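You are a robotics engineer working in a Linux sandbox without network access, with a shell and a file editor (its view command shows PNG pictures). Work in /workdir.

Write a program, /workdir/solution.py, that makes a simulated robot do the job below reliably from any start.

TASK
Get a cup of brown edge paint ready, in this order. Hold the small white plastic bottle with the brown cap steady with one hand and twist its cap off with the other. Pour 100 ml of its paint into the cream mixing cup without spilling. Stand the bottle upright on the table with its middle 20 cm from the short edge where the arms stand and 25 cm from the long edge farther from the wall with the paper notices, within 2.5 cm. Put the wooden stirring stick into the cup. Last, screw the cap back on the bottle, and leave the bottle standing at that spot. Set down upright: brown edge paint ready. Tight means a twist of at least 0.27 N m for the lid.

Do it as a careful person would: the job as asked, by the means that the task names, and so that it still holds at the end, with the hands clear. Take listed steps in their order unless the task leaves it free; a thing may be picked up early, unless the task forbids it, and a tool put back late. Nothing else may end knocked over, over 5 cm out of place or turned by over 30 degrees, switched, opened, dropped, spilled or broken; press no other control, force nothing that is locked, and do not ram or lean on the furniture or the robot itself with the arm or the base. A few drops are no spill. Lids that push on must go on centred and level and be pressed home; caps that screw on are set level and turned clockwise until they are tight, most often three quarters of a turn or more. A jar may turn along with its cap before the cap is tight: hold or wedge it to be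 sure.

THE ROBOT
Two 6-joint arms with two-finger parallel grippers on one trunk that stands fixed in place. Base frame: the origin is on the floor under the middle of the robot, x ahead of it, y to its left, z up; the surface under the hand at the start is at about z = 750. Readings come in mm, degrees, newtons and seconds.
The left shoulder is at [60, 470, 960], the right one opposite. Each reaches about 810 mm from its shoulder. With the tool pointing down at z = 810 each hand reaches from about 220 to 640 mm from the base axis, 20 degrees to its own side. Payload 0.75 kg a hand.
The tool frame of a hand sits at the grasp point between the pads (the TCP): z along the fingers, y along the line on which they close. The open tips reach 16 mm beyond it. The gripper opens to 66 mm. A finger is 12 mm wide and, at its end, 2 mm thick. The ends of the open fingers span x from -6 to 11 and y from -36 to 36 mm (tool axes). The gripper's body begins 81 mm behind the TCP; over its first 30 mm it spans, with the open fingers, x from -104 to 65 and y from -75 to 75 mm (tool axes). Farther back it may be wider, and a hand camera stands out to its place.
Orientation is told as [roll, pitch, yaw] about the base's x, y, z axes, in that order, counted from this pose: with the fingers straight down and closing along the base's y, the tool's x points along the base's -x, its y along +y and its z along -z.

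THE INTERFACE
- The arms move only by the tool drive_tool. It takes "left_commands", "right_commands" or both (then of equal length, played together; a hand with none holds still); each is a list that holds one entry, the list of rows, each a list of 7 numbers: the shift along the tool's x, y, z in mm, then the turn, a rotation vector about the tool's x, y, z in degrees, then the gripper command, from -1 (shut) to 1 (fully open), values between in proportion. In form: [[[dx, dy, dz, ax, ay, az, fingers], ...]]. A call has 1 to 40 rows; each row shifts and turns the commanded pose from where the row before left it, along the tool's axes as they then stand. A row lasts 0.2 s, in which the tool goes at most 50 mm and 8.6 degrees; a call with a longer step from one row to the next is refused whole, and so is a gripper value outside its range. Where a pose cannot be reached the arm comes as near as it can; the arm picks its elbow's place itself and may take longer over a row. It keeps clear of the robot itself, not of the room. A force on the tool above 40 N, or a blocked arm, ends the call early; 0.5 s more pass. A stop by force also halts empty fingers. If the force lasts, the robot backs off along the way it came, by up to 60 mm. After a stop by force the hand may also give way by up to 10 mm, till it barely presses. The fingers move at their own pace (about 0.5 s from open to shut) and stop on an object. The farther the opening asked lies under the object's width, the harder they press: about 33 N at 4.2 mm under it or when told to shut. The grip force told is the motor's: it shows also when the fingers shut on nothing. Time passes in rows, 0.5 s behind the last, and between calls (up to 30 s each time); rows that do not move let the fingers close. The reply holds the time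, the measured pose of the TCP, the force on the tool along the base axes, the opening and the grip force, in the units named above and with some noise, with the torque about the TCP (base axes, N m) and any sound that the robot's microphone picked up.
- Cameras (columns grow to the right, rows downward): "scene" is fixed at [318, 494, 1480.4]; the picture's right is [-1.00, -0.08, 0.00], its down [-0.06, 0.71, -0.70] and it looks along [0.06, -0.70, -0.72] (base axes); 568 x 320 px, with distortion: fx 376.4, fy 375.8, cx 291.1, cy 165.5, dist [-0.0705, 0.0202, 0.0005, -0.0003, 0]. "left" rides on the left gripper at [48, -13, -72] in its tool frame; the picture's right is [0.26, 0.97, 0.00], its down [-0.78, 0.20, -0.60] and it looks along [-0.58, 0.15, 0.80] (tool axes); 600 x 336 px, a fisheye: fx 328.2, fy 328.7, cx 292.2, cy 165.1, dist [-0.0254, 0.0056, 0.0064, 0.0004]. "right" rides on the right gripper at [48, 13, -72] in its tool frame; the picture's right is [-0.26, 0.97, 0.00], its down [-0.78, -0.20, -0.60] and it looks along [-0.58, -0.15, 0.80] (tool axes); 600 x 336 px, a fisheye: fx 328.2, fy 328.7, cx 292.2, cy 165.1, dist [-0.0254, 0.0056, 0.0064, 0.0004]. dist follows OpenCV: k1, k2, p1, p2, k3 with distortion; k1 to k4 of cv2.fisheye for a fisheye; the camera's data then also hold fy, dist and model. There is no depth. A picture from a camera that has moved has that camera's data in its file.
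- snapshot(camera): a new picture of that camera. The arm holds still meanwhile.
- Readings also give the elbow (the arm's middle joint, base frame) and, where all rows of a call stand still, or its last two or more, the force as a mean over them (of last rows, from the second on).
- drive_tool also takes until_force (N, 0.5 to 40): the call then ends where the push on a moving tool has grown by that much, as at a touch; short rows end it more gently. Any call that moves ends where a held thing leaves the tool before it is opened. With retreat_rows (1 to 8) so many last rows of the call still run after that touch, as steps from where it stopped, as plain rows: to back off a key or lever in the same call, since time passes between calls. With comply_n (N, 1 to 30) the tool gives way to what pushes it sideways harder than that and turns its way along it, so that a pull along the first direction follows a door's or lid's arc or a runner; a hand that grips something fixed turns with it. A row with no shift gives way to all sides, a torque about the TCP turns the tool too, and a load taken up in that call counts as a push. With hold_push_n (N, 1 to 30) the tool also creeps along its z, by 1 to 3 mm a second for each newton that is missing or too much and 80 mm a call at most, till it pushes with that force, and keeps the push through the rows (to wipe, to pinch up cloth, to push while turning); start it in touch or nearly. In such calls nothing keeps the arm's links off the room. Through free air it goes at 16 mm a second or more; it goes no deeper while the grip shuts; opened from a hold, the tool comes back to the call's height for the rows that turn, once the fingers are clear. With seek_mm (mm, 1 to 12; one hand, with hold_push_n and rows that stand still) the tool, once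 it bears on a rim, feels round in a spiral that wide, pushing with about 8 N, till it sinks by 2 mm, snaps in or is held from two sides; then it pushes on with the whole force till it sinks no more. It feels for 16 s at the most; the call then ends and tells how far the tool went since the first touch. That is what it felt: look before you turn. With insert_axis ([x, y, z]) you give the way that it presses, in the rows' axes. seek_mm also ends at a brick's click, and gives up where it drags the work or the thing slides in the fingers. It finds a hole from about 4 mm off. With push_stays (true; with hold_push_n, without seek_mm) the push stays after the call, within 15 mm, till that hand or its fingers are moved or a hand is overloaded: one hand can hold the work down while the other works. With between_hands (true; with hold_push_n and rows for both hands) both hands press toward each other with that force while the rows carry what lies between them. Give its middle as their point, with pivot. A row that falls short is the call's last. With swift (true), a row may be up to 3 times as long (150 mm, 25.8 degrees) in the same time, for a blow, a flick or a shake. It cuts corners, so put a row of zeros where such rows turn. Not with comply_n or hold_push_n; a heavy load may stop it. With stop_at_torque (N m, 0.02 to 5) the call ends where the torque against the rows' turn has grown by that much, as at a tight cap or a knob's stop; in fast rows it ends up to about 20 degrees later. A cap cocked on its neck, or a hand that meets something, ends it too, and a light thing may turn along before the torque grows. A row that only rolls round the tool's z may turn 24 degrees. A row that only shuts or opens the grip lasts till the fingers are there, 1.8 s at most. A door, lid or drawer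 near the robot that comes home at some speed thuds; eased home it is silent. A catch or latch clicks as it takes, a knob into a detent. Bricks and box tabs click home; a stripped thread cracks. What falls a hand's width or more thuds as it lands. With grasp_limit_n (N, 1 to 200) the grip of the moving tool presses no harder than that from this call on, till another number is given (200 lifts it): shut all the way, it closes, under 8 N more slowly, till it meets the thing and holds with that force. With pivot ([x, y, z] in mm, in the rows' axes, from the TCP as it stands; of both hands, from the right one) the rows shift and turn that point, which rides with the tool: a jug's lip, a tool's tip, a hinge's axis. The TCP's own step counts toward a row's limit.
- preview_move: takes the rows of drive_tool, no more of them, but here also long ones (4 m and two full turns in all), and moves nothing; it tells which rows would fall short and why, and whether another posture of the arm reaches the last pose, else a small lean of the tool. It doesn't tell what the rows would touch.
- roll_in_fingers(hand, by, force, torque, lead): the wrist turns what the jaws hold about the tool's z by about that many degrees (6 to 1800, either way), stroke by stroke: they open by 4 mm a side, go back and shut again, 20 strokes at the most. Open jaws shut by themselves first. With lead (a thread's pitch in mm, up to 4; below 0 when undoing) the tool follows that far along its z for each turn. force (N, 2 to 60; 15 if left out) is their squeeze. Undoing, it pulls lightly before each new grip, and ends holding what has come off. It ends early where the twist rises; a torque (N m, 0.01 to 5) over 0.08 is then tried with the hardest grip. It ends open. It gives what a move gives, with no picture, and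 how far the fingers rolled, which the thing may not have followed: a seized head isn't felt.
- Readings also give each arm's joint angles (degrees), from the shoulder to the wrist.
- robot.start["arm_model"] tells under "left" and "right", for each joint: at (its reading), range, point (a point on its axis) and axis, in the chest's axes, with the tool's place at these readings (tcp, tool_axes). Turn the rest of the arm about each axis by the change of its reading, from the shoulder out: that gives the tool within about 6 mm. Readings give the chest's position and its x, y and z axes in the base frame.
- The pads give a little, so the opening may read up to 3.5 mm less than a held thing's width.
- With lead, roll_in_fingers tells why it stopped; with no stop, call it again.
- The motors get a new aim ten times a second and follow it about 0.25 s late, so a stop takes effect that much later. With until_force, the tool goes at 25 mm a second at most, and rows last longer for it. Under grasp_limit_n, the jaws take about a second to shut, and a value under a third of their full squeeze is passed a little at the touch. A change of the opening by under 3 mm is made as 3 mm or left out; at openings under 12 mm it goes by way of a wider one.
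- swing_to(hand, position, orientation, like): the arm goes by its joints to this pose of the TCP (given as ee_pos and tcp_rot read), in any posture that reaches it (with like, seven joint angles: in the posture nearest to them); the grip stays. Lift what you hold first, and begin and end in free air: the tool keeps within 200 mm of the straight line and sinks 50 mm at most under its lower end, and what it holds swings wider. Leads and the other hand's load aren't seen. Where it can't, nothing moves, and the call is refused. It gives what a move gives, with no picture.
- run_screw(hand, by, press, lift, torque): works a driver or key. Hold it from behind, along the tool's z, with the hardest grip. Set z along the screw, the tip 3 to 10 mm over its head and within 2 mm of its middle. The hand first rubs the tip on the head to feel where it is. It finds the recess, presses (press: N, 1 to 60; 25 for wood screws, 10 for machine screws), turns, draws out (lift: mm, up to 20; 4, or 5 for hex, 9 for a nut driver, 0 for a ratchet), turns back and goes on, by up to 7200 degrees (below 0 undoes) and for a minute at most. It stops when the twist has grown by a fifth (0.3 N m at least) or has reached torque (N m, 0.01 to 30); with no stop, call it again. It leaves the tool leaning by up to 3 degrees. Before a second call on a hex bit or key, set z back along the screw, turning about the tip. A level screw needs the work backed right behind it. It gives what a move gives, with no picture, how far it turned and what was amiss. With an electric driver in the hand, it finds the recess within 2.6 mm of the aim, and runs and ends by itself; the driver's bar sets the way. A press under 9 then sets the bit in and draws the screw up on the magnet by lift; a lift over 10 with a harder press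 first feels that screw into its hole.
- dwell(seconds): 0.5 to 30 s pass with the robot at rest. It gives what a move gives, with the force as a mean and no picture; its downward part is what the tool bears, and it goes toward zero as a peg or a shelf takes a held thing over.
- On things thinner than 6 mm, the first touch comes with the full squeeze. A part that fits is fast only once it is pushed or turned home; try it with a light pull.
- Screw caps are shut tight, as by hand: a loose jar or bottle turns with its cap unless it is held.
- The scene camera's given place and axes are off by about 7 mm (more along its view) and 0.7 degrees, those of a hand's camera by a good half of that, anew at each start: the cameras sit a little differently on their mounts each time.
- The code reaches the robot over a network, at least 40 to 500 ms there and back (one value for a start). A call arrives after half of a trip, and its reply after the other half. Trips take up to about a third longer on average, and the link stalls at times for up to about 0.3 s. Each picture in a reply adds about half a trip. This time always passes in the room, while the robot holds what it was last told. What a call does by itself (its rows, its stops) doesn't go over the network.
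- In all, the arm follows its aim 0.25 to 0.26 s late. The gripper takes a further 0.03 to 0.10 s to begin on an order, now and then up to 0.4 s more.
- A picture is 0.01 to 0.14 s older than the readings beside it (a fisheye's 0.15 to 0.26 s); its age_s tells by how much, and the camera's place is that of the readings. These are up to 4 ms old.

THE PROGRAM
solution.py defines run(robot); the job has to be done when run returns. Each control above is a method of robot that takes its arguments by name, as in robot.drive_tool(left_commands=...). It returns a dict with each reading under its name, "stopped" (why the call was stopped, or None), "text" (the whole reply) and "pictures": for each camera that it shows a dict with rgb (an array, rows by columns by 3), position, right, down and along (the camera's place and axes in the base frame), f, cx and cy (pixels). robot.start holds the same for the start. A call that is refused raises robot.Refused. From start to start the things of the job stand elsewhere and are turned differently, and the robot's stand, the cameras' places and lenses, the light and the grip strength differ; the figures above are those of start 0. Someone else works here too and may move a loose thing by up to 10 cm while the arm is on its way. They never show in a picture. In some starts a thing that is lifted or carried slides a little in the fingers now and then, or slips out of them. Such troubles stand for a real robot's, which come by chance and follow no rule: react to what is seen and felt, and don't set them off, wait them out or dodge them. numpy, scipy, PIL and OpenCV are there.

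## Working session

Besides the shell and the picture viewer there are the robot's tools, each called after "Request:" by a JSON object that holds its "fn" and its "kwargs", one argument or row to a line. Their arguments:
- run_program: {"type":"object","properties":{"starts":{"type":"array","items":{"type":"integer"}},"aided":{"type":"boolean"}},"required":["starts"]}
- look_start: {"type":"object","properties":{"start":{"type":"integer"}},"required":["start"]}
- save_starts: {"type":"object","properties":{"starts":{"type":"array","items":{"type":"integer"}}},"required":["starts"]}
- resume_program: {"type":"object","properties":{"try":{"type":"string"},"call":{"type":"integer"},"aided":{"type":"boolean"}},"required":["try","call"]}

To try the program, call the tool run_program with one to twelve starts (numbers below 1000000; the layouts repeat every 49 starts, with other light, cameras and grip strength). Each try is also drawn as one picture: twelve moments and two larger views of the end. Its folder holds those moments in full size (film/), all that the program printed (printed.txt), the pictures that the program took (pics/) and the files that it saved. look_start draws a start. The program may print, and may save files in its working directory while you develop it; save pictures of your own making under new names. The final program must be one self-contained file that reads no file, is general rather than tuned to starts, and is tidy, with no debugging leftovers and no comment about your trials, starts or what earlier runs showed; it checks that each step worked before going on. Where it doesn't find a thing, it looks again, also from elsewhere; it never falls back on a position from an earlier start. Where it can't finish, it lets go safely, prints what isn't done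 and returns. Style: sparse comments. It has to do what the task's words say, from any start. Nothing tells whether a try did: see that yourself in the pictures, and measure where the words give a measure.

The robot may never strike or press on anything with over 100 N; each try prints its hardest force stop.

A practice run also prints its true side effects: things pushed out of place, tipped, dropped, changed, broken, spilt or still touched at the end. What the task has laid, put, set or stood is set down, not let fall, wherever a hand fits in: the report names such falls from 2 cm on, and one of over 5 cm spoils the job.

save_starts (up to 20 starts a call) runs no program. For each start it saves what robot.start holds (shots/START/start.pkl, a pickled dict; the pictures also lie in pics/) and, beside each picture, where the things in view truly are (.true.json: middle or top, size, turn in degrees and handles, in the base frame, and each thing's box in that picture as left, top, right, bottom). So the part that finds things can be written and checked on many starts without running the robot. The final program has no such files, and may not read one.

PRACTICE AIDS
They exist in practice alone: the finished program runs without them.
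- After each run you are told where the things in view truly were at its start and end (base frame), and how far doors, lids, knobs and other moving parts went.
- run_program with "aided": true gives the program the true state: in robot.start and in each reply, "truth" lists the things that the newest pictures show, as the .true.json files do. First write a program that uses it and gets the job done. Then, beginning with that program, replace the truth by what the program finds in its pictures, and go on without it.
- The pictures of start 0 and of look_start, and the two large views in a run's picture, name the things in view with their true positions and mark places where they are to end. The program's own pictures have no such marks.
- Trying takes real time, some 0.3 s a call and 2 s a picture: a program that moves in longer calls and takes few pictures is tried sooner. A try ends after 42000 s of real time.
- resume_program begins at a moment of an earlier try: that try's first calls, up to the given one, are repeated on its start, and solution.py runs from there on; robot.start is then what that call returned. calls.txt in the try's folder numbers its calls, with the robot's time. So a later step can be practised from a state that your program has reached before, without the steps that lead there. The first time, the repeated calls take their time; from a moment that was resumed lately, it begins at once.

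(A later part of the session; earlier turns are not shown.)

```bash
cd /workdir; cat dev/plan.py dev/job.py
```

```text
class Room:
    """Where the things are, and how the arms get round them."""

    def __init__(self, robot):
        self.robot, self.left, self.right = robot, Arm(robot, "left"), Arm(robot, "right")
        self.left.other, self.right.other = self.right, self.left
        self.mouth = self.cup = self.stick = self.handle = None

    def gap(self, arm, q, other, width=None, touching=()):
        balls = arm.balls(q, width)
        low = balls[:BODY_BALLS] if "table" in touching else balls
        outside = np.maximum(np.maximum(PLATFORM[0] - balls[:, :3], balls[:, :3] - PLATFORM[1]), 0)
        # Beyond the strip of table that the job uses lie other things, to be passed well above.
        floor = TABLE + np.clip(-330 - low[:, 1], 0, 110)
        gaps = [2 * (low[:, 2] - low[:, 3] - floor).min() + 5, (np.linalg.norm(outside, axis=1) - balls[:, 3]).min() + 8]
        if "arm" not in touching:
            gaps.append(ball_gap(balls, other) - 5)
        if self.cup is not None and "cup" not in touching:
            gaps.append(post_gap(balls, self.cup, 35))
        if self.mouth is not None and "bottle" not in (*touching, arm.holds, arm.other.holds):
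            gaps += [post_gap(balls, self.mouth + 3 * UP, 17), post_gap(balls, self.mouth - 36 * UP, 28)]
        if self.handle is not None:
            gaps.append(post_gap(balls, self.handle, 28))
        return min(gaps)

    def rank(self, arm, choices, need=10, want=40, start=None, other=None, **how):
        """Of choices (cost, poses, tag), the one with the best joint path, as (cost, path, tag), or None."""
        other, best = arm.other.balls() if other is None else other, None
        paths = [(cost + arm.strain(path) + 0.02 * np.abs(path[0] - arm.goal).sum(), path, tag)
                 for cost, poses, tag in choices for path in arm.traces(poses, start)]
        for cost, path, tag in sorted(paths, key=lambda choice: choice[0]):
            if best and cost >= best[0]:
                break
            gap = want
            for q in path[::-1]:
                gap = min(gap, self.gap(arm, q, other, **how))
                if gap < need:
                    break
            if gap >= need and (not best or cost + want - gap < best[0]):
                best = cost + want - gap, path, tag
                self.last_gap = gap  #D
        return best

    def plan(self, arm, choices, purpose, **how):
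        best = self.rank(arm, choices, **how)
        if best is None:
            raise Stuck(f"the {arm.name} hand finds no clear way to {purpose}")
        note("plan", purpose, round(best[0]), "gap", round(self.last_gap), best[1][-1].round())  #D
        return best[1:]

    def travel(self, arm, q):
        other, best = arm.other.balls(), None
        ends = [self.gap(arm, end, other) for end in (arm.goal, q)]
        for length, path in sorted(((np.abs(np.diff(path, axis=0)) @ [1, 1, 1, 0.3, 0.3, 0.3]).sum(), np.array(path).tolist())
                                   for path in arm.detours(q)):
            if best and length >= best[0]:
                break
            steps = arm.pace(path, 25, 10)
            places = np.array([arm.fk(step)[0] for step in steps])
            wanted = np.minimum(45, np.min([end + 0.25 * np.linalg.norm(places - arm.fk(at)[0], axis=1)
                                            for end, at in zip(ends, (arm.goal, q))], 0))
            gaps = np.array([self.gap(arm, step, other) for step in steps])
            cost = length + 6 * max((wanted - gaps).max(), 0)
            if gaps.min() > min(12, min(ends) - 4) and (not best or cost < best[0]):
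                best = cost, path
        if best is None:
            raise Stuck(f"the {arm.name} hand finds no clear way")
        self.check(arm, arm.follow(best[1][1:], speed=36, turn=8))

    def check(self, arm, stopped):
        if stopped:
            raise Stuck(f"the {arm.name} hand was stopped: {stopped}")

    def park(self, arm):
        self.travel(arm, np.array([10 if arm is self.right else -25, 0, 90, 0, 90, np.clip(arm.goal[5], -90, 90)], float))

    def viewpoints(self, arm, target, distances, rises, azimuths, spots=((0, -0.17),)):
        """Tool poses from which the hand's camera has the target at one of those spots of its picture."""
        eye, axes = arm.camera
        for spot, distance, rise, azimuth in itertools.product(spots, distances, rises, azimuths):
            ray, back = unit([*spot, 1]) @ axes, rz(azimuth) @ ry(-rise)[:, 0]
            first = between(ray, -back)
            for spin in range(0, 360, 20):
                R = rot(spin * back) @ first
                if R[2, 2] < -0.15:
                    yield target + distance * back - R @ eye, R


class Watch(Room):
    """Finds the things and the table's spot, and keeps their places up to date."""

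    def __init__(self, robot):
        super().__init__(robot)
        self.mounts, self.bias, self.capped = {"scene": ()}, np.zeros(3), True
        for arm in (self.left, self.right):
            picture = robot.start["pictures"][arm.name]
            self.mounts[arm.name] = calibrate_mount(picture, arm.p, arm.R, arm.width)[:2]
            view = self.look(arm.name, picture)
            arm.camera = (view.eye - arm.p) @ arm.R, view.R @ arm.R

    def look(self, camera, picture=None, alone=False):
        view = View(picture or self.robot.snapshot(camera=camera)["pictures"][camera], *self.mounts[camera])
        if camera == "scene":
            view.eye += self.bias
        for arm in (self.left, self.right):
            if arm.name == camera:
                for side in (1, -1):
                    view.hide_hull((FINGER + [0, arm.width / 2, 0]) * [1, side, 1] @ arm.R.T + arm.p)
            elif not alone:
                view.hide_balls(arm.balls()[:-len(arm.load) if arm.holds == "bottle" else None])
        return view

    def peer(self, arm, target, distances=(300, 360), rises=(60, 75), azimuths=range(0, 360, 30)):
        poses = self.viewpoints(arm, np.array(target, float), distances, rises, azimuths)
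        self.travel(arm, self.plan(arm, [(0, [pose], None) for pose in poses], "look", need=25, want=50)[0][0])
        return self.look(arm.name)

    def views(self, arm):
        """The scene camera's view, then that of the hand from one place after another."""
        yield self.look("scene")
        for place in ((420, -60), (350, 80), (560, 60), (560, -140), (340, -200)):
            try:
                yield self.peer(arm, (*place, TABLE + 50))
            except Stuck:
                continue

    def levelled(self, view, found, z=None):
        """The place of an upright thing, set right by the lean that it seems to have and by its known height."""
        place, axis = found
        if not view.fisheye:
            return place
        place = view.eye + between(axis, UP) @ (place - view.eye)
        return view.eye + (place - view.eye) * (z - view.eye[2]) / (place[2] - view.eye[2])

    def spot_bottle(self, view, near=(475, -30), reach=340):
        found = find_bottle(view, grid([*near[:2], TABLE + BOTTLE], [reach, reach, 0], 5), 5, self.capped)
        return found and [self.levelled(view, found, TABLE + BOTTLE)]

    def spot_cup(self, view, near=(475, -30), reach=340):
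        found = find_cup(view, grid([*near[:2], TABLE + CUP], [reach, reach, 0], 5), 5)
        return found and [self.levelled(view, found, TABLE + CUP)]

    def spot_stick(self, view, near=(450, -30), reach=380):
        view.hide_balls(bottle_balls(self.mouth, UP))
        view.hide_balls(chain(self.cup - 15 * UP, self.cup - 65 * UP, [36, 33, 30]))
        found = find_stick(view, near, reach, lambda P: self.on_table(P, 0, 600))
        return found is not None and [found]

    def seek(self, name, arm):
        for view in self.views(arm):
            found = getattr(self, "spot_" + name)(view)
            if found:
                note("seek", name, view.fisheye, found[0])  #D
                return found[0]
        raise Stuck(f"the {name} is not to be found")

    def cup_moved(self):
        found = self.spot_cup(self.look("scene"), self.cup, 130)
        if found and norm((found[0] - self.cup)[:2]) > 18 and find_round.share > 0.65:
            note("cup moved", self.cup, found[0])  #D
            self.cup[:2] = found[0][:2]
            return True
        return False

    def sight_bottle(self, arm, reach):
        """Measure the standing bottle from close by; this also tells how the hand truly leans."""
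        view = self.look(arm.name)
        if arm.holds == "cap":
            hide_cap(view, arm)
        expected = arm.p + (self.mouth - arm.p) @ arm.skew
        for half, high, step in ((min(reach, 10), 4, 2), (min(reach, 36), 9, 3), (reach, 5, 5))[:1 + (reach > 10) + (reach > 36)]:
            found = find_bottle(view, grid(expected, [half, half, high], step), step, self.capped, UP @ arm.skew)
            if found and (find_round.share > 0.65 or half == reach):
                break
        if found:
            arm.skew = between(unit(found[1] + 0.5 * UP @ arm.skew * (reach <= 10)), UP)
            self.mouth = arm.p + arm.skew @ (found[0] - arm.p)
            note("sight", arm.name, self.mouth, np.degrees(found[1][:2]), round(find_round.share, 2), "tool", (found[0] - arm.p) @ arm.R)  #D
        return bool(found)

    def align_scene(self):
        """Shift the scene camera so that it agrees with the hand on the bottle's place."""
        found = self.spot_bottle(self.look("scene"), self.mouth, 40)
        shift = (self.mouth - (found[0] if found else self.first_seen + self.bias)) * [1, 1, 0]
        if norm(self.bias + shift) < 36:
            self.bias += shift
            self.cup += shift
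        note("bias", self.bias, bool(found))  #D

    def survey(self):
        scene = self.look("scene", self.robot.start["pictures"]["scene"])
        self.mouth, self.cup = self.seek("bottle", self.right), self.seek("cup", self.left)
        self.first_seen = self.mouth.copy()
        for guess in ((230, 130), (240, -10), (330, 230)):
            corner, heading, sure = np.array([*guess, TABLE]), 0, 0
            for distance in (330, 210, 210):
                view = self.peer(self.left, corner + rz(heading) @ [40, -40, 0], [distance], [62], heading + np.array([95, 110]))
                hide_platform(view)
                heading, found, _ = find_corner(view, corner, 200, 5.0, np.arange(-60, 61, 1.5))
                x, met, _ = fit(view, corner_outline, [*found[:2], heading, heading], [10, 10, 3, 3], (10, 6, 3, 2), floor=6.0)
                note("corner", x, met[:40].sum(), met[40:].sum())  #D
                if min(met[:40].sum(), met[40:].sum()) < 10:
                    break
                sure = distance < 300 and norm(x[:2] - corner[:2]) < 40
                corner, heading = np.array([*x[:2], TABLE]), x[2:].mean()
                if sure:
                    hide_platform(scene)
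                    self.corners = (heading, corner), find_corner(scene, corner, 45, 1.0, heading + np.arange(-5, 5.1, 0.25))
                    note("scene corner", self.corners[1])  #D
                    return
        raise Stuck("the table's corner is not to be found")

    def table(self):
        """The table's corner and axes, from the hand's view and from those edges that the scene camera shows."""
        (heading, corner), (scene_heading, scene_corner, scores) = self.corners
        R = rz(scene_heading if scores.max() > 35 else heading)
        apart = (scene_corner + self.bias - corner) @ R
        return corner + R @ (0.5 * apart * np.append(scores > [20, 12], 0) * (np.abs(apart) < 28)), R

    def on_table(self, P, margin, width):
        corner, R = self.table()
        u, v = np.moveaxis((P - corner) @ R, -1, 0)[:2]
        return (u > margin) & (v < -margin) & (v > -width)

    def spot(self):
        corner, R = self.table()
        return corner + R @ [200, -250, BOTTLE]


def hide_cap(view, arm):
    lathe = Lathe(arm.p + arm.R @ arm.load[0, :3], arm.R[:, 2], view.eye)
    view.hide_hull(np.vstack([lathe.arc(17.5, h, 0, 2 * np.pi, 20)[0] for h in (-8.5, 8.5)]))
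```

```bash
cd /workdir; cat dev/steps.py
```

```text
GRASP, CAP_DEPTH = 72.0, 7.0
TILTS = np.array([0, 15, 30, 45, 55, 62, 70, 78, 86, 94, 102, 114.0])
HELD_ML = np.array([[40, 52, 60, 68, 72, 76, 80, 84, 88, 92, 96, 100, 104, 114], [320, 285, 260, 238, 223, 200, 166, 127, 89, 55, 28, 14, 6, -14.0]])


def withdrawn(R, length):
    """The way back from a grip on the bottle: straight up from the cap, level and then rising from its side."""
    if R[2, 2] < -0.5:
        return length * UP
    return max(0, 0.5 * length - 15) * UP - length * unit(R[:, 2] * [1, 1, 0])


class Job(Watch):
    def side_grasps(self, mouth):
        for off, pitch in itertools.product(range(-80, 81, 4), (9, 14)):
            R = aim(bearing(mouth - self.left.shoulder) + off, pitch)
            yield 0.1 * abs(off) + pitch, [(mouth - GRASP * UP + withdrawn(R, back), R) for back in (85, 48, 20, 0)], R

    def cap_grasps(self, leans, wrist=None):
        arm, cap = self.right, self.mouth + CAP_SEAT * UP
        for lean in leans:
            for heading in bearing(cap - arm.shoulder) + (np.arange(-30, 31, 15) if lean else np.arange(0, 360, 4)):
                R = aim(heading, 90 - lean)
                poses = [(cap - CAP_DEPTH * R[:, 2] + high * UP, R) for high in (70, 30, 0)]
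                q = arm.ik(*poses[-1], np.array([0, 0, 0, 0, 90, 0]))
                if q is not None:
                    yield lean + (0 if wrist is None else 3 * abs(q[5] - wrist)), poses, R

    def under_right(self, mouth):
        return norm((mouth - self.right.shoulder)[:2]) < 556

    def work_spot(self):
        """The nearest free place that suits both hands."""
        places = grid(self.mouth, [240, 240, 0], 12)
        away = lambda point: np.linalg.norm((places - point)[:, :2], axis=1)
        good = self.on_table(places, 60, 330) & (away(self.right.shoulder) < 540) & (away(self.left.shoulder) < 735)
        good &= (away(self.cup) > 105) & (away(self.spot()) > 40)
        if self.handle is None:
            self.stick = self.seek("stick", self.right)
            good &= np.all([away(point) > 45 for point in stick_outline(self.stick)[0]], 0)
        for i in np.argsort(away(self.mouth) + np.maximum(0, 160 - away(self.cup))):
            if good[i] and self.rank(self.left, self.side_grasps(places[i]), need=20, width=66, touching=("bottle", "arm")):
                return places[i]
        raise Stuck("there is no free place for the bottle")

    def close_on_bottle(self, arm, widths):
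        arm.relax()
        arm.grip(0)
        note("closed", arm.name, arm.width)  #D
        if not widths[0] < arm.width < widths[1]:
            arm.grip(66)
            return False
        arm.mouth, arm.up = (self.mouth - arm.p) @ arm.R, UP @ arm.R
        arm.holds, arm.load = "bottle", bottle_balls(arm.mouth, arm.up)
        arm.seen = self.bottle_in_hand() if arm is self.left else None
        return True

    def bottle_in_hand(self):
        arm = self.left
        near, axis = getattr(arm, "seen", None) or (arm.mouth, UP @ arm.skew @ arm.R)
        found = find_bottle(self.look("left"), grid(arm.p + arm.R @ near, [6, 6, 6], 2), 2, self.capped, arm.R @ axis)
        note("in hand", found and ((found[0] - arm.p) @ arm.R, np.degrees(found[1] @ arm.R)), round(find_round.share, 2))  #D
        return found and ((found[0] - arm.p) @ arm.R, found[1] @ arm.R)

    def take_bottle(self):
        arm = self.left
        arm.grip(66)
        for _ in range(6):
            aimed = self.mouth.copy()
            path, R = self.plan(arm, self.side_grasps(aimed), "the bottle", touching=("bottle",))
            self.travel(arm, path[0])
            arm.skew = np.eye(3)
            if not self.sight_bottle(arm, 130):
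                self.park(arm)
                self.mouth = self.seek("bottle", arm)
                continue
            if self.cup_moved() or norm((self.mouth - aimed)[:2]) > 25:
                continue
            for back, reach in ((80, 10), (48, 10), (-2, 0)):
                self.check(arm, arm.go(self.mouth - GRASP * UP + withdrawn(R, back), arm.skew.T @ R, speed=10, settle=1.0))
                if reach and not self.sight_bottle(arm, reach):
                    break
                if back == 80 and self.capped:
                    self.align_scene()
            else:
                if self.close_on_bottle(arm, (46, 58)):
                    self.cup[2] = self.mouth[2] - BOTTLE + CUP
                    return
            self.back_off(arm)
        raise Stuck("the bottle could not be gripped")

    def back_off(self, arm, length=85):
        p, R = arm.fk(arm.goal)
        path = next(arm.traces([(p + withdrawn(R, back), R) for back in np.linspace(0, length, 7)], arm.goal), None)
        self.check(arm, arm.follow(path, speed=12) if path else "out of reach")

    def reach_cap(self, leans, wrist=None, close=True):
        """Bring the open right hand over the cap and, if close, round it."""
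        arm = self.right
        for _ in range(6):
            aimed = self.mouth.copy()
            path, R = self.plan(arm, self.cap_grasps(leans, wrist), "the cap", touching=("bottle", "arm"))
            self.travel(arm, path[0])
            arm.skew = np.eye(3)
            if not self.sight_bottle(arm, 130):
                self.park(arm)
                self.mouth = self.seek("bottle", arm)
                continue
            if not close:
                return
            if norm((self.mouth - aimed)[:2]) > 35:
                continue
            for high, tolerance in ((35, 1.0), (0, 0.7), (0, 0.5), (0, 0.5)):
                target = self.mouth + CAP_SEAT * UP - CAP_DEPTH * R[:, 2] + high * UP
                if norm((target - arm.p) * [1, 1, 0.5]) < 0.7:
                    break
                self.check(arm, arm.go(target, arm.skew.T @ R, speed=8, settle=tolerance))
                arm.relax()
                if not self.sight_bottle(arm, 10):
                    break
            if norm(self.mouth + CAP_SEAT * UP - CAP_DEPTH * R[:, 2] - arm.p) < 2.5:
                return
            self.back_off(arm, 50)
        raise Stuck("the cap could not be reached")

    def upright(self, arm):
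        R = arm.fk(arm.goal)[1]
        return between(R @ arm.up, UP) @ R

    def carries(self, arm, end, turn):
        """Poses that take the bottle upright to end, past the cup or over it."""
        p, R = arm.fk(arm.goal)
        start, R = p + R @ arm.mouth, self.upright(arm)
        for lift in (28, 120):
            z = max(TABLE + BOTTLE + lift, min(start[2], end[2]))
            n = int(max(norm(end - start) / 25, abs(turn) / 8)) + 2
            places = [(*start[:2], z)], np.linspace((*start[:2], z), (*end[:2], z), n)[1:], np.linspace((*end[:2], z), end, 4)[1:]
            turns = [0, *np.linspace(0, turn, n)[1:], turn, turn, turn]
            yield lift / 5, [(place - rz(a) @ R @ arm.mouth, rz(a) @ R) for place, a in zip(np.vstack(places), turns)]

    def carry(self, arm, place):
        """Stand the held bottle with its mouth at place, and keep hold of it."""
        def choices():
            for turn in range(-100, 101, 10):
                for cost, poses in self.carries(arm, place + 15 * UP, turn):
                    p, R = poses[-1]
                    yield cost + 0.05 * abs(turn), poses + [(p - 15 * UP + withdrawn(R, back), R) for back in (0, 45, 85)], None

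        path, _ = self.plan(arm, choices(), "carry the bottle", start=arm.goal, width=66, touching=("table",))
        self.check(arm, arm.follow(path[:-3], speed=18, turn=4))
        arm.settle(1.5)
        if arm is self.left:
            self.bottle_in_hand()
        p, R = arm.fk(arm.goal)
        for depth in range(21, 42, 4):
            self.check(arm, arm.go(p - depth * UP, speed=4, free=False))
            note("down", depth, (arm.p - p).round(1))  #D
            if arm.p[2] > p[2] - depth + 3:
                arm.relax()
                self.mouth = arm.p + arm.R @ arm.mouth
                return
        raise Stuck("the bottle does not come to rest on the table")

    def let_go(self, arm):
        arm.relax()
        arm.grip(66, rows=2)
        arm.holds, arm.load, arm.seen = None, np.zeros((0, 4)), None
        self.back_off(arm, 85 if arm is self.left else 50)

    def hold_bottle(self):
        """End with the left hand holding the bottle on the table, where the right hand can stand over it."""
        if self.capped:
            if self.rank(self.right, self.cap_grasps((0, 15, 30, 45)), touching=("bottle", "arm")):
                self.reach_cap((0, 15, 30, 45), close=False)
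                self.align_scene()
            best = self.rank(self.left, self.side_grasps(self.mouth), touching=("bottle", "arm"))
            if best is None or best[0] > 52:
                place = self.work_spot()
                self.reach_cap((0, 15, 30, 45))
                if not self.close_on_bottle(self.right, (28, 36)):
                    raise Stuck("the bottle could not be taken by its cap")
                self.carry(self.right, place)
                self.let_go(self.right)
            self.park(self.right)
        place = None if self.under_right(self.mouth) else self.work_spot()
        self.take_bottle()
        if not self.under_right(self.mouth):
            self.carry(self.left, self.work_spot() if place is None else place)

    def uncap(self):
        arm, kept = self.right, self.mouth.copy()
        for _ in range(3):
            self.reach_cap((0,), 160)
            arm.grip(0)
            note("cap width", arm.width)  #D
            if 28 < arm.width < 36:
                cap = (self.mouth + CAP_SEAT * UP - arm.p) @ arm.skew @ arm.R
                p, high = arm.p.copy(), self.left.p[2]
                self.check(arm, arm.follow([arm.goal - [0, 0, 0, 0, 0, arm.goal[5] + 166]], turn=8, free=False))
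                note("turned", arm.p - p, self.left.p[2] - high)  #D
                stopped = arm.go(arm.fk(arm.goal)[0] + 14 * UP, speed=4, free=False)
                note("pulled", arm.p - p, self.left.p[2] - high)  #D
                if not stopped and arm.p[2] > p[2] + 10 and self.left.p[2] < high + 2.5:
                    arm.holds, arm.load = "cap", np.array([[*cap, 19]])
                    self.back_off(arm, 40)
                    self.capped = False
                    if self.sight_bottle(arm, 10) and arm.width > 28:
                        self.mouth = kept
                        return
                    raise Stuck("the bottle does not look open")
                arm.go(p + 3 * UP, speed=4, free=False)
            self.let_go(arm)
        raise Stuck("the cap does not come off")

    def pour_pose(self, R, tilt, high):
        """The left hand's pose with the bottle, upright at R, tilted to the hand's left and its lip so high over the cup."""
        ahead = unit(R[:, 2] * [1, 1, 0])
        out, turn = np.cross(UP, ahead), rot(-tilt * ahead)
        lip = self.cup + np.interp(tilt, [0, 30, 45, 55, 70], [-85, -55, -32, -12, 2]) * out - 3 * ahead + high * UP
        return lip - 13 * turn @ out - turn @ R @ self.left.mouth, turn @ R

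    def pour_heights(self, R):
        """For each tilt, the lowest height of the lip at which bottle and hand stay clear of the cup."""
        balls, heights = np.vstack([hand_balls(self.left.width, 1), self.left.load]), []
        for tilt in TILTS:
            high, margin = np.interp(tilt, [0, 60, 90], [90, 40, 16]), np.interp(tilt, [45, 62], [14, 4])
            while post_gap(placed(balls, *self.pour_pose(R, tilt, high)), self.cup, 35) < margin:
                high += 2
            heights.append(high)
        return np.maximum.accumulate(heights[::-1])[::-1]

    def plan_pour(self):
        """The way to the cup, the pose and heights for pouring, and a posture from which the right hand sees the paint rise."""
        left, right = self.left, self.right
        level, ways, mask = self.upright(left), [], self.look("right", alone=True)
        hide_cap(mask, right)
        heights = self.pour_heights(level)
        for turn in range(-100, 101, 5):
            R = rz(turn) @ level
            poses = [self.pour_pose(R, *at) for at in zip(TILTS, heights)]
            carries = [(*carry, None) for carry in self.carries(left, poses[0][0] + R @ left.mouth, turn)]
            carry = self.rank(left, carries, start=left.goal, touching=("arm", "table"))
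            pour = carry and self.rank(left, [(0.05 * abs(turn), poses, None)], start=carry[1][-1], touching=("arm", "table", "cup"))
            if pour:
                ways.append((carry[0] + pour[0], carry[1], pour[1], R))
        for cost, carry, pour, R in sorted(ways, key=lambda way: way[0])[::3]:
            sweep = np.vstack([left.balls(q) for q in carry[::3] + pour[::2]])
            watch = self.rank(right, self.pour_views(mask, pour[-4]), need=18, other=sweep)
            if watch:
                note("pour way", heights.round(), round(cost), round(watch[0]), round(self.last_gap), watch[2], pour[-4].round(), watch[1][0].round())  #D
                return carry, R, heights, watch[1][0]
        raise Stuck("there is no way to pour and watch")

    def pour_views(self, mask, q):
        left, right = self.left, self.right
        (p, R), balls = left.fk(q), left.balls(q)
        for azimuth, (distance, rise) in itertools.product(range(165, 360, 15), ((210, 59), (250, 59), (300, 58), (340, 52), (400, 50))):
            eye = self.cup + distance * rz(azimuth) @ ry(-rise)[:, 0]
            cup = Lathe(self.cup, UP, eye)
            line, rim = cup.arc(30, -47, 1.9, 4.4, 15)[0], cup_outline(self.cup, UP, eye)[0][::3]
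            neck = bottle_outline(p + R @ left.mouth, R @ left.up, eye, False)[0][:50:3]
            P = np.vstack([line, rim, neck])
            clear = np.r_[in_sight(eye, P[:-len(neck)], balls), in_sight(eye, neck, balls[:-len(left.load)])]
            weight = np.r_[np.full(len(line), 5), np.full(len(rim) + len(neck), 2)]
            if clear[:len(line)].sum() < 11:
                continue
            for at, turned in self.viewpoints(right, self.cup, [distance], [rise], [azimuth], ((-0.33, -0.3), (-0.6, -0.3))):
                seen = clear & mask.sees((P - at) @ turned @ right.R.T + right.p)
                yield weight @ ~seen + 0.15 * (distance - 210), [(at, turned)], (azimuth, distance, int(weight @ ~seen))

    def watch(self, rim):
        """From the right hand: the cup, the bottle's mouth if it shows, and the millilitres in the cup if they do."""
        left, view = self.left, self.look("right")
        hide_cap(view, self.right)
        mouth, axis = rim[0] + left.p + left.R @ left.mouth - self.cup, between(UP, rim[1]) @ left.R @ left.up
        found = find_bottle(view, grid(mouth, [18, 18, 9], 3), 3, False, axis)
        if found and find_round.share > 0.6:
            # The height is better known from the arm than from the apparent size.
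            ray = found[0] - view.eye
            mouth, axis = found[0] + 0.6 * ray * (mouth[2] - found[0][2]) / ray[2], found[1]
        else:
            found = None
        view.hide_balls(bottle_balls(mouth, axis) + [0, 0, 0, 1])
        x, met, seen = fit(view, lambda x: cup_outline(x[:3], lean(rim[1], x[3:]), view.eye), [*rim[0], 0, 0], [3, 3, 1, 0.3, 0.3], (4, 2, 2))
        level = paint_level(view, x[:3], lean(rim[1], x[3:])) if met.sum() > 0.4 * seen.sum() else None
        note("watch", view.rgb.shape[0] * 0, (x[:3] - rim[0]).round(1), round(met.sum() / seen.sum(), 2), round(find_round.share, 2), np.array(paint_level.last))  #D
        return found and between(rim[1], UP) @ (mouth - x[:3]), level and millilitres(level)

    def sight_cup(self):
        view = self.look("right")
        hide_cap(view, self.right)
        view.hide_balls(self.left.balls())
        return view, find_cup(view, grid(self.cup, [40, 40, 8], 4), 4)

    def bring_to_cup(self):
        """Place the right hand to watch the cup, and carry the bottle next to it."""
        self.cup_moved()
        for _ in range(4):
            carry, R, heights, q = self.plan_pour()
            self.travel(self.right, q)
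            self.right.relax()
            view, rim = self.sight_cup()
            note("rim", rim and (rim[0], np.degrees(rim[1][:2]), self.levelled(view, rim, TABLE + CUP), self.cup, round(find_round.share, 2)))  #D
            if rim is None:
                self.cup[:2] = self.seek("cup", self.right)[:2]
            elif norm((self.levelled(view, rim, TABLE + CUP) - self.cup)[:2]) > 28:
                self.cup[:2] = self.levelled(view, rim, TABLE + CUP)[:2]
            else:
                self.check(self.left, self.left.follow(carry, speed=16, turn=4))
                self.bottle_in_hand()
                return R, heights, rim
        raise Stuck("the cup does not stay in sight")

    def tilt_to(self, R, heights, tilt, **how):
        arm = self.left
        now = math.degrees(math.acos(min(1, (arm.fk(arm.goal)[1] @ arm.up)[2])))
        poses = [self.pour_pose(R, t, np.interp(t, TILTS, heights)) for t in np.linspace(now, tilt, int(abs(tilt - now) / 5) + 2)[1:]]
        path = next(arm.traces(poses, arm.goal), None)
        self.check(arm, arm.follow(path, **how) if path else "out of reach")

    def pour(self, wanted=100.0):
        arm = self.left
        R, heights, rim = self.bring_to_cup()
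        for tilt in (30, 45, 52):
            self.tilt_to(R, heights, tilt, speed=12, turn=4)
            arm.settle(2.0)
            offset, poured = self.watch(rim)
            if offset is not None:
                note("cup from lip", arm.p + arm.R @ arm.mouth - offset - self.cup)  #D
                self.cup = arm.p + arm.R @ arm.mouth - offset
        if poured is None:
            raise Stuck("the inside of the cup is not in sight")
        for _ in range(4):
            history, blind = [(arm.reply["clock"], poured)], 0
            while True:
                earlier = history[max(0, len(history) - 3)]
                flow = (poured - earlier[1]) / max(history[-1][0] - earlier[0], 1)
                note("pour", arm.reply["clock"], round(tilt, 1), round(poured, 1), round(flow, 1))  #D
                if poured + 0.7 * flow + 1.5 >= wanted or blind > 1 or (tilt >= TILTS[-1] and flow < 0.2):
                    break
                # The paint is thick: what it has yet to give at this tilt is some seconds' flow.
                more = np.clip(0.45 * (wanted - poured - 2.5 * flow), 2, 11)
                tilt = min(tilt + 3, np.interp(more - np.interp(tilt, *HELD_ML), -HELD_ML[1], HELD_ML[0]))
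                self.tilt_to(R, heights, tilt, speed=12, turn=4)
                offset, seen = self.watch(rim)
                if offset is not None:
                    self.cup[:2] += 0.4 * np.clip(arm.p + arm.R @ arm.mouth - offset - self.cup, -6, 6)[:2]
                blind = blind + 1 if seen is None else 0
                poured = max(poured - 2, seen or 0)
                history.append((arm.reply["clock"], poured))
            self.tilt_to(R, heights, max(tilt - 22, 50), speed=25, turn=8)
            arm.call("dwell", seconds=3)
            seen = [ml for ml in (self.watch(rim)[1] for _ in range(3)) if ml is not None]
            poured = np.median(seen) if seen else poured
            note("poured", seen)  #D
            if poured > wanted - 4 or tilt >= TILTS[-1]:
                break
            tilt -= 3
            self.tilt_to(R, heights, tilt, speed=12, turn=4)
        self.tilt_to(R, heights, 0, speed=14, turn=4)
        if abs(poured - wanted) > 10:
            self.faults.append(f"the cup holds about {poured:.0f} ml")

    def stand_bottle(self):
        self.park(self.right)
        self.cup_moved()
        self.carry(self.left, self.spot() + (self.cup[2] - TABLE - CUP) * UP)
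        self.let_go(self.left)
        if not self.sight_bottle(self.left, 30):
            raise Stuck("the bottle does not stand at its spot")
        note("spot", self.spot(), self.mouth)  #D
```

```bash
cd /workdir; cat dev/mock.py dev/logw.py dev/env.py dev/lib.py dev/mos.py
```

```text
PARTS=['motion','body','vision','shapes','plan','job','steps']; exec(open('/workdir/dev/env.py').read())
import time
NOTES=[]
def note(*a): NOTES.append(a)
class Fake:
    def __init__(s,n): s.start=start(n); s.T=truth(n)
def fplay(self,path,**o):
    self.rows(path); self.cmd=np.array(path[-1]); self.q=self.goal.copy(); self.p,self.R=self.fk(self.q); return None
Arm.play=fplay
def ffollow(self,points,**o):
    self.goal=np.array(points[-1],float); self.cmd=self.goal.copy(); self.q=self.goal.copy(); self.p,self.R=self.fk(self.q)
    if self.holds=='bottle':
        low=898-(self.p+self.R@self.mouth)[2]
        if low>0 and (self.R@self.up)[2]>.99: self.p=self.p+low*UP; self.q=self.ik(self.p,self.R,self.q)
Arm.follow=ffollow; Arm.settle=lambda *a,**k:None
def frelax(s): s.goal=s.q.copy()
Arm.relax=frelax
def fgrip(s,o,**k):
    s.width=o if o else (31.9 if s.name=='right' else 51 if s.p[2]>800 else 13)
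Arm.grip=fgrip
class M(Job):
    def look(s,camera,picture=None,alone=False):
        pic=dict(s.robot.start['pictures'][camera])
        if camera!='scene' and picture is None:
            a=getattr(s,camera); pic['position']=a.p+a.R@a.camera[0]; pic['right'],pic['down'],pic['along']=a.camera[1]@a.R.T
            keep=s.mounts[camera]; s.mounts[camera]=(); v=Job.look(s,camera,pic,alone); s.mounts[camera]=keep; return v
        return Job.look(s,camera,pic)
    def sight_bottle(s,arm,reach): return True
    def align_scene(s): pass
    def cup_moved(s): return False
    def bottle_in_hand(s): return None
    def seek(s,name,arm): t=s.robot.T['stirring stick']; return np.r_[t['centre'][:2],t['yaw']]
def setup(n):
    r=Fake(n); j=M(r); T=r.T
    j.mouth=np.r_[T['brown paint bottle']['centre'][:2],898.]; j.cup=np.r_[T['mixing cup']['centre'][:2],840.]
    t=T.get('steel table',dict(top=[880,-170,750],yaw=-90)); h=t['yaw']+90; c=np.array(t['top'])+rz(h)@[-630,380,0]
    j.corners=(h,c),(h,c,np.zeros(2))
    for d in(330,210): j.peer(j.left,c+rz(h)@[40,-40,0],[d],[62],h+np.array([95,110]))
    return j
if __name__=='__main__':
  for n in eval(sys.argv[1]):
    NOTES.clear(); t0=time.time(); err=''
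    try:
        j=setup(n); j.hold_bottle(); j.uncap(); carry,R,H,q=j.plan_pour(); j.travel(j.right,q); j.left.follow(carry); [j.tilt_to(R,H,t) for t in(50,100,0)]; j.stand_bottle()
    except Stuck as e: err=str(e)
    print(n,err,round(time.time()-t0),'|',' '.join(f'{a[1].split()[-1] if a[1][0]!="c" else "CARRY"}:{a[2]}/{a[4]}' if a[0]=='plan' else f'P{a[1] if n==0 else ""}:{a[2]},{a[3]}/{a[4]}{a[5]}' for a in NOTES if a[0] in('plan','pour way') and a[1]!='look'),flush=True)
import pickle,glob
np.set_printoptions(precision=2,suppress=True,linewidth=200)
REPLAY=None
class Log:
    def __init__(s, robot):
        s.r=robot; s.Refused=robot.Refused; s.old=[]
        if REPLAY: s.old=pickle.load(open(glob.glob(f'/workdir/runs/{REPLAY[0]}*/log.pkl')[0],'rb'))[:REPLAY[1]+1]
        s.start=s.old[0][2] if s.old else robot.start
        s.log=[('start',{},s.start)]
    def __getattr__(s,n):
        def g(**k):
            if len(s.log)<len(s.old):
                e=s.old[len(s.log)]
                if e[0]!=n or any(('commands' in a and (a not in e[1] or np.shape(k[a])!=np.shape(e[1][a]) or np.abs(np.array(k[a])-e[1][a]).max()>1e-3)) for a in k): raise SystemError(f'replay differs at {len(s.log)} {n} {e[0]}')
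                o=e[2]
            else: o=getattr(s.r,n)(**k)
            s.log.append((n,k,o)); return o
        return g
    def save(s): pickle.dump(s.log,open('log.pkl','wb'))
def show(A,tag=''):
    p,R=A.fk(A.goal)
    print(tag,A.name[0],'#',len(A.robot.log)-1,'t',A.reply['clock'],'p',A.p,'err',A.p-p,round(np.linalg.norm(rotvec(A.R@R.T)),1),'q',A.q.round(0),'f',A.force.round(0),'w',A.width,A.reply['stopped'] or '')
def tr(o,names=('brown paint bottle','lid','mixing cup')):
    print('   truth',[{k:v for k,v in t.items() if k not in('size','box','foot_top_z')} for t in o.get('truth',[]) if t['name'] in names])
def run(robot):
    robot=Log(robot)
    try: body(robot)
    finally: robot.save()
import sys; sys.path.insert(0,'/workdir/dev')
exec(''.join(open(f'/workdir/dev/{n}.py').read() for n in PARTS))
import pickle,glob
from lib import start,draw,truth
from mos import mos
np.set_printoptions(precision=2,suppress=True,linewidth=200)
def pose(o,n):
    r=o[n+'_tcp_rot']; return np.array(o[n+'_ee_pos']),rz(r[2])@ry(r[1])@rx(r[0])@DOWN
def views(run):
    log=pickle.load(open(glob.glob(f'/workdir/runs/{run}*/log.pkl')[0],'rb')); st=log[0][2]
    cal={n:calibrate_mount(st['pictures'][n],*pose(st,n),st[n+'_grip_width'])[:2] for n in('left','right')}; cal['scene']=((0,0,0),(0,0,0))
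    out=[]; last=st
    for i,(n,k,o) in enumerate(log):
        if 'left_ee_pos' in o: last=o
        if n=='snapshot':
            c=k['camera']; v=View(o['pictures'][c],*cal[c]); v.i=i; v.cam=c; v.last=last; v.truth={t['name']:t for t in o.get('truth',[])}; out.append(v)
    return out
def zoom(v,pts,c=None,half=75,k=4,extra=None,txt=''):
    c=np.nanmean(pts,0) if c is None else c; x0=np.round(c-half).astype(int)
    im=cv2.warpAffine(v.rgb.astype(np.uint8)[:,:,::-1].copy(),np.array([[k,0,-(x0[0]-.5)*k-.5],[0,k,-(x0[1]-.5)*k-.5]],float),(int(2*half*k),)*2,flags=cv2.INTER_CUBIC)
    draw(im,pts-x0,k)
    if extra is not None: draw(im,extra-x0,k,(0,255,0))
    cv2.putText(im,txt,(4,16),0,.5,(255,0,0),2)
    return im
import json,pickle,numpy as np,cv2
from scipy.spatial.transform import Rotation as Rot
def truth(s):
    T={}
    for c in ['scene','left','right']:
        for t in json.load(open(f'/workdir/shots/{s}/pics/000_{c}.true.json'))['things']:
            T.setdefault(t['name'],t)
    return T
def start(s): return pickle.load(open(f'/workdir/shots/{s}/start.pkl','rb'))
def proj(p,P):
    R=np.array([p['right'],p['down'],p['along']])
    q=(np.atleast_2d(P)-p['position'])@R.T
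    d=p['dist']
    if p['model']=='fisheye':
        r=np.hypot(q[:,0],q[:,1]); th=np.arctan2(r,q[:,2]); t2=th*th
        k=th*(1+t2*(d[0]+t2*(d[1]+t2*(d[2]+t2*d[3]))))/np.maximum(r,1e-9)
        x,y=q[:,0]*k,q[:,1]*k
    else:
        a,b=q[:,0]/q[:,2],q[:,1]/q[:,2]; r2=a*a+b*b
        k=1+r2*(d[0]+r2*(d[1]+r2*d[4]))
        x=a*k+2*d[2]*a*b+d[3]*(r2+2*a*a); y=b*k+d[2]*(r2+2*b*b)+2*d[3]*a*b
    return np.c_[p['f']*x+p['cx'],p['fy']*y+p['cy']]
def circ(c,r,z,n=60):
    a=np.linspace(0,2*np.pi,n); return np.c_[c[0]+r*np.cos(a),c[1]+r*np.sin(a),np.full(n,z)]
def draw(im,uv,k,col=(0,0,255)):
    for u in uv:
        if np.all(np.isfinite(u)) and np.abs(u).max()<5000: cv2.circle(im,(int((u[0]+.5)*k),int((u[1]+.5)*k)),1,col,-1)
import sys,cv2,numpy as np,glob,os
def mos(ims,cols=3,out='/workdir/view/a.png'):
    h=max(i.shape[0] for i in ims); w=max(i.shape[1] for i in ims)
    o=np.zeros((h*((len(ims)+cols-1)//cols),w*cols,3),np.uint8)
    for k,i in enumerate(ims): o[k//cols*h:k//cols*h+i.shape[0],k%cols*w:k%cols*w+i.shape[1]]=i
    cv2.imwrite(out,o)
if __name__=='__main__':
    ims=[]
    for f in sys.argv[2:]:
        im=cv2.imread(f); cv2.putText(im,os.path.basename(f)[:-4],(5,18),0,0.55,(0,0,255),2); ims.append(im)
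    mos(ims,int(sys.argv[1]))
```

```bash
cd /workdir; sed -i "s/if a\[0\] in('plan','pour way') and a\[1\]!='look')/if a[0]=='pour way' or (a[0]=='plan' and a[1]!='look'))/" dev/mock.py; (timeout 560 python dev/mock.py "range(0,49,2)" > /tmp/m0.txt 2>&1 &  timeout 560 python dev/mock.py "range(1,49,2)" > /tmp/m1.txt 2>&1; wait); sort -n /tmp/m0.txt /tmp/m1.txt
```

```text
0  1 | cap:1/40 bottle:14/40 cap:4/40 P[90. 78. 65. 58. 58. 38. 36. 28. 21. 16. 16. 16.]:25,22/40(315, 210, 14) CARRY:31/15
1  1 | cap:14/40 bottle:13/40 CARRY:6/40 cap:5/40 P:26,99/40(165, 340, 58) CARRY:25/40
2  1 | cap:5/40 bottle:15/40 cap:8/40 P:30,54/40(195, 340, 26) CARRY:33/15
3  1 | cap:1/40 bottle:13/40 cap:4/40 P:25,18/39(300, 210, 16) CARRY:25/40
4  1 | cap:0/40 bottle:39/21 cap:4/40 P:24,20/40(330, 210, 12) CARRY:38/10
5  1 | cap:12/40 bottle:29/25 CARRY:21/25 cap:5/40 P:25,17/40(300, 210, 16) CARRY:31/15
6  1 | cap:8/40 cap:6/40 CARRY:6/40 bottle:25/40 cap:4/40 P:30,25/40(300, 210, 18) CARRY:25/40
7  1 | cap:1/40 bottle:16/40 cap:4/40 P:26,16/40(315, 210, 8) CARRY:33/15
8  1 | cap:3/40 bottle:14/40 cap:6/40 P:26,54/40(285, 400, 18) CARRY:25/40
9 there is no way to pour and watch 0 | cap:1/40 bottle:13/40 cap:4/40
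10  1 | cap:1/40 bottle:14/40 cap:4/40 P:26,58/40(285, 400, 18) CARRY:25/40
11  1 | cap:2/40 bottle:26/40 cap:4/40 P:31,17/40(330, 210, 8) CARRY:27/38
12 the left hand finds no clear way to carry the bottle 1 | cap:1/40 cap:0/40 CARRY:6/40 bottle:56/22 cap:4/40 P:38,21/40(345, 210, 12)
13  1 | cap:1/40 bottle:13/40 cap:4/40 P:25,26/40(300, 210, 18) CARRY:25/40
14  1 | cap:1/40 bottle:23/40 cap:4/40 P:28,24/40(315, 210, 16) CARRY:31/15
15  1 | cap:1/40 bottle:41/18 cap:4/40 P:25,16/40(330, 210, 8) CARRY:58/22
16  1 | cap:17/40 bottle:33/38 CARRY:17/39 cap:5/40 P:27,35/40(300, 210, 18) CARRY:25/40
17  1 | cap:1/40 bottle:13/40 cap:4/40 P:26,15/40(330, 210, 8) CARRY:31/15
18  1 | cap:2/40 bottle:28/40 cap:4/40 P:41,26/40(300, 210, 18) CARRY:28/40
19  1 | cap:18/40 cap:15/40 CARRY:6/40 bottle:41/38 cap:5/40 P:48,47/40(300, 400, 12) CARRY:51/19
20  1 | cap:34/40 cap:30/40 CARRY:6/40 bottle:14/40 cap:6/40 P:26,62/40(285, 400, 18) CARRY:25/40
21 the left hand cannot reach [ 305. -246.  826.] 0 | cap:2/40 bottle:41/40
22  1 | cap:1/40 bottle:13/40 cap:4/40 P:46,21/40(285, 210, 20) CARRY:29/40
23 the left hand cannot reach [ 485. -148.  826.] 0 | cap:2/40 bottle:37/40
24  1 | cap:1/40 cap:0/40 CARRY:6/40 bottle:22/40 cap:4/40 P:29,24/40(300, 210, 16) CARRY:32/40
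25  1 | cap:1/40 bottle:27/40 cap:4/40 P:34,21/40(315, 210, 18) CARRY:58/17
26  1 | cap:1/40 bottle:41/40 cap:4/40 P:45,26/40(300, 210, 16) CARRY:27/40
27  1 | cap:26/40 bottle:13/40 CARRY:6/40 cap:6/40 P:27,84/40(165, 340, 54) CARRY:27/40
28  1 | cap:17/40 cap:15/40 CARRY:6/40 bottle:52/24 cap:4/40 P:34,34/40(330, 210, 22) CARRY:30/16
29  1 | cap:1/40 bottle:13/40 cap:5/40 P:34,80/40(165, 340, 53) CARRY:27/40
30  1 | cap:1/40 bottle:13/40 cap:4/40 P:27,73/40(285, 340, 37) CARRY:25/40
31  1 | cap:17/40 bottle:14/40 CARRY:6/40 cap:5/40 P:27,72/40(285, 340, 40) CARRY:25/40
32  1 | cap:1/40 bottle:13/40 cap:4/40 P:25,27/40(315, 210, 14) CARRY:25/40
33 the left hand finds no clear way to carry the bottle 1 | cap:1/40 cap:0/40 CARRY:6/40 bottle:25/40 cap:4/40 P:31,12/40(315, 210, 8)
34  1 | cap:1/40 bottle:13/40 cap:4/40 P:25,19/40(285, 210, 18) CARRY:31/15
35  1 | cap:1/40 bottle:25/40 cap:4/40 P:32,26/40(300, 210, 18) CARRY:25/40
36  1 | cap:1/40 bottle:14/40 cap:4/40 P:26,26/40(315, 210, 18) CARRY:39/15
37  1 | cap:1/40 bottle:22/40 cap:4/40 P:31,27/40(300, 210, 18) CARRY:26/40
38  1 | cap:21/40 bottle:14/40 CARRY:10/40 cap:6/40 P:28,73/40(180, 340, 39) CARRY:26/40
39  1 | cap:1/40 cap:0/40 CARRY:6/40 bottle:23/40 cap:4/40 P:29,24/40(300, 210, 16) CARRY:24/40
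40  1 | cap:32/40 bottle:14/40 CARRY:6/40 cap:5/40 P:27,88/40(180, 340, 56) CARRY:25/40
41  1 | cap:3/40 bottle:15/40 cap:6/40 P:25,48/40(300, 210, 40) CARRY:25/40
42  1 | cap:1/40 bottle:13/40 cap:5/40 P:26,42/40(300, 210, 20) CARRY:25/40
43  1 | cap:1/40 bottle:14/40 cap:4/40 P:26,31/40(300, 210, 20) CARRY:30/36
44  1 | cap:2/40 bottle:25/39 cap:4/40 P:34,21/40(285, 210, 18) CARRY:25/40
45  1 | cap:17/40 bottle:13/40 CARRY:6/40 cap:5/40 P:26,69/40(270, 340, 42) CARRY:25/40
46  1 | cap:48/40 bottle:13/40 CARRY:6/40 cap:5/40 P:29,67/40(255, 340, 37) CARRY:36/40
47  1 | cap:1/40 bottle:26/40 cap:4/40 P:33,24/40(300, 210, 16) CARRY:25/40
48  1 | cap:1/40 bottle:13/40 cap:4/40 P:30,59/40(270, 400, 23) CARRY:25/40
```

```bash
cd /workdir; df -h . | tail -1; ls runs; ls runs/012*/ runs/012*/pics | head -40; head -5 runs/012*/calls.txt; tail -5 runs/012*/calls.txt; du -sh runs/*|tail -5; python - <<'E'
import pickle,glob,cv2,numpy as np
log=pickle.load(open(glob.glob('runs/012*/log.pkl')[0],'rb'))
print(len(log)); print([(i,n) for i,(n,k,o) in enumerate(log) if o.get('pictures')][-8:])
print(log[-1][2].keys()); print(log[-1][2]['text'][:1500])
E
```

```text
/dev/vda        252G  2.0G   80G   3% /
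002_start1
005_start0
006_start7
007_start0
008_start0
008_start1
009_start0
010_start0
011_start0
012_start0
013_start0
runs/012_start0/:
calls.txt
film
film.png
log.pkl
pics
printed.txt
solution.py

runs/012_start0/pics:
000_left.json
000_left.png
000_right.json
000_right.png
000_scene.json
000_scene.png
006_left.json
006_left.png
011_left.json
011_left.png
017_right.json
017_right.png
023_right.json
023_right.png
032_right.json
032_right.png
034_right.json
034_right.png
039_left.json
039_left.png
040_right.json
040_right.png
042_left.json
042_left.png
043_right.json
043_right.png
051_left.json
051_left.png
052_right.json
052_right.png
1 2.6 s drive_tool
2 7.7 s drive_tool
3 9.7 s drive_tool
4 10.5 s drive_tool
5 10.6 s snapshot
83 100.2 s drive_tool
84 102.4 s drive_tool
85 104.2 s drive_tool
86 104.3 s snapshot
87 104.5 s snapshot
17M	runs/009_start0
54M	runs/010_start0
84M	runs/011_start0
32M	runs/012_start0
14M	runs/013_start0
88
[(61, 'snapshot'), (62, 'snapshot'), (64, 'snapshot'), (65, 'snapshot'), (67, 'snapshot'), (68, 'snapshot'), (86, 'snapshot'), (87, 'snapshot')]
dict_keys(['stopped', 'text', 'taken', 'truth', 'pictures'])
taken
```

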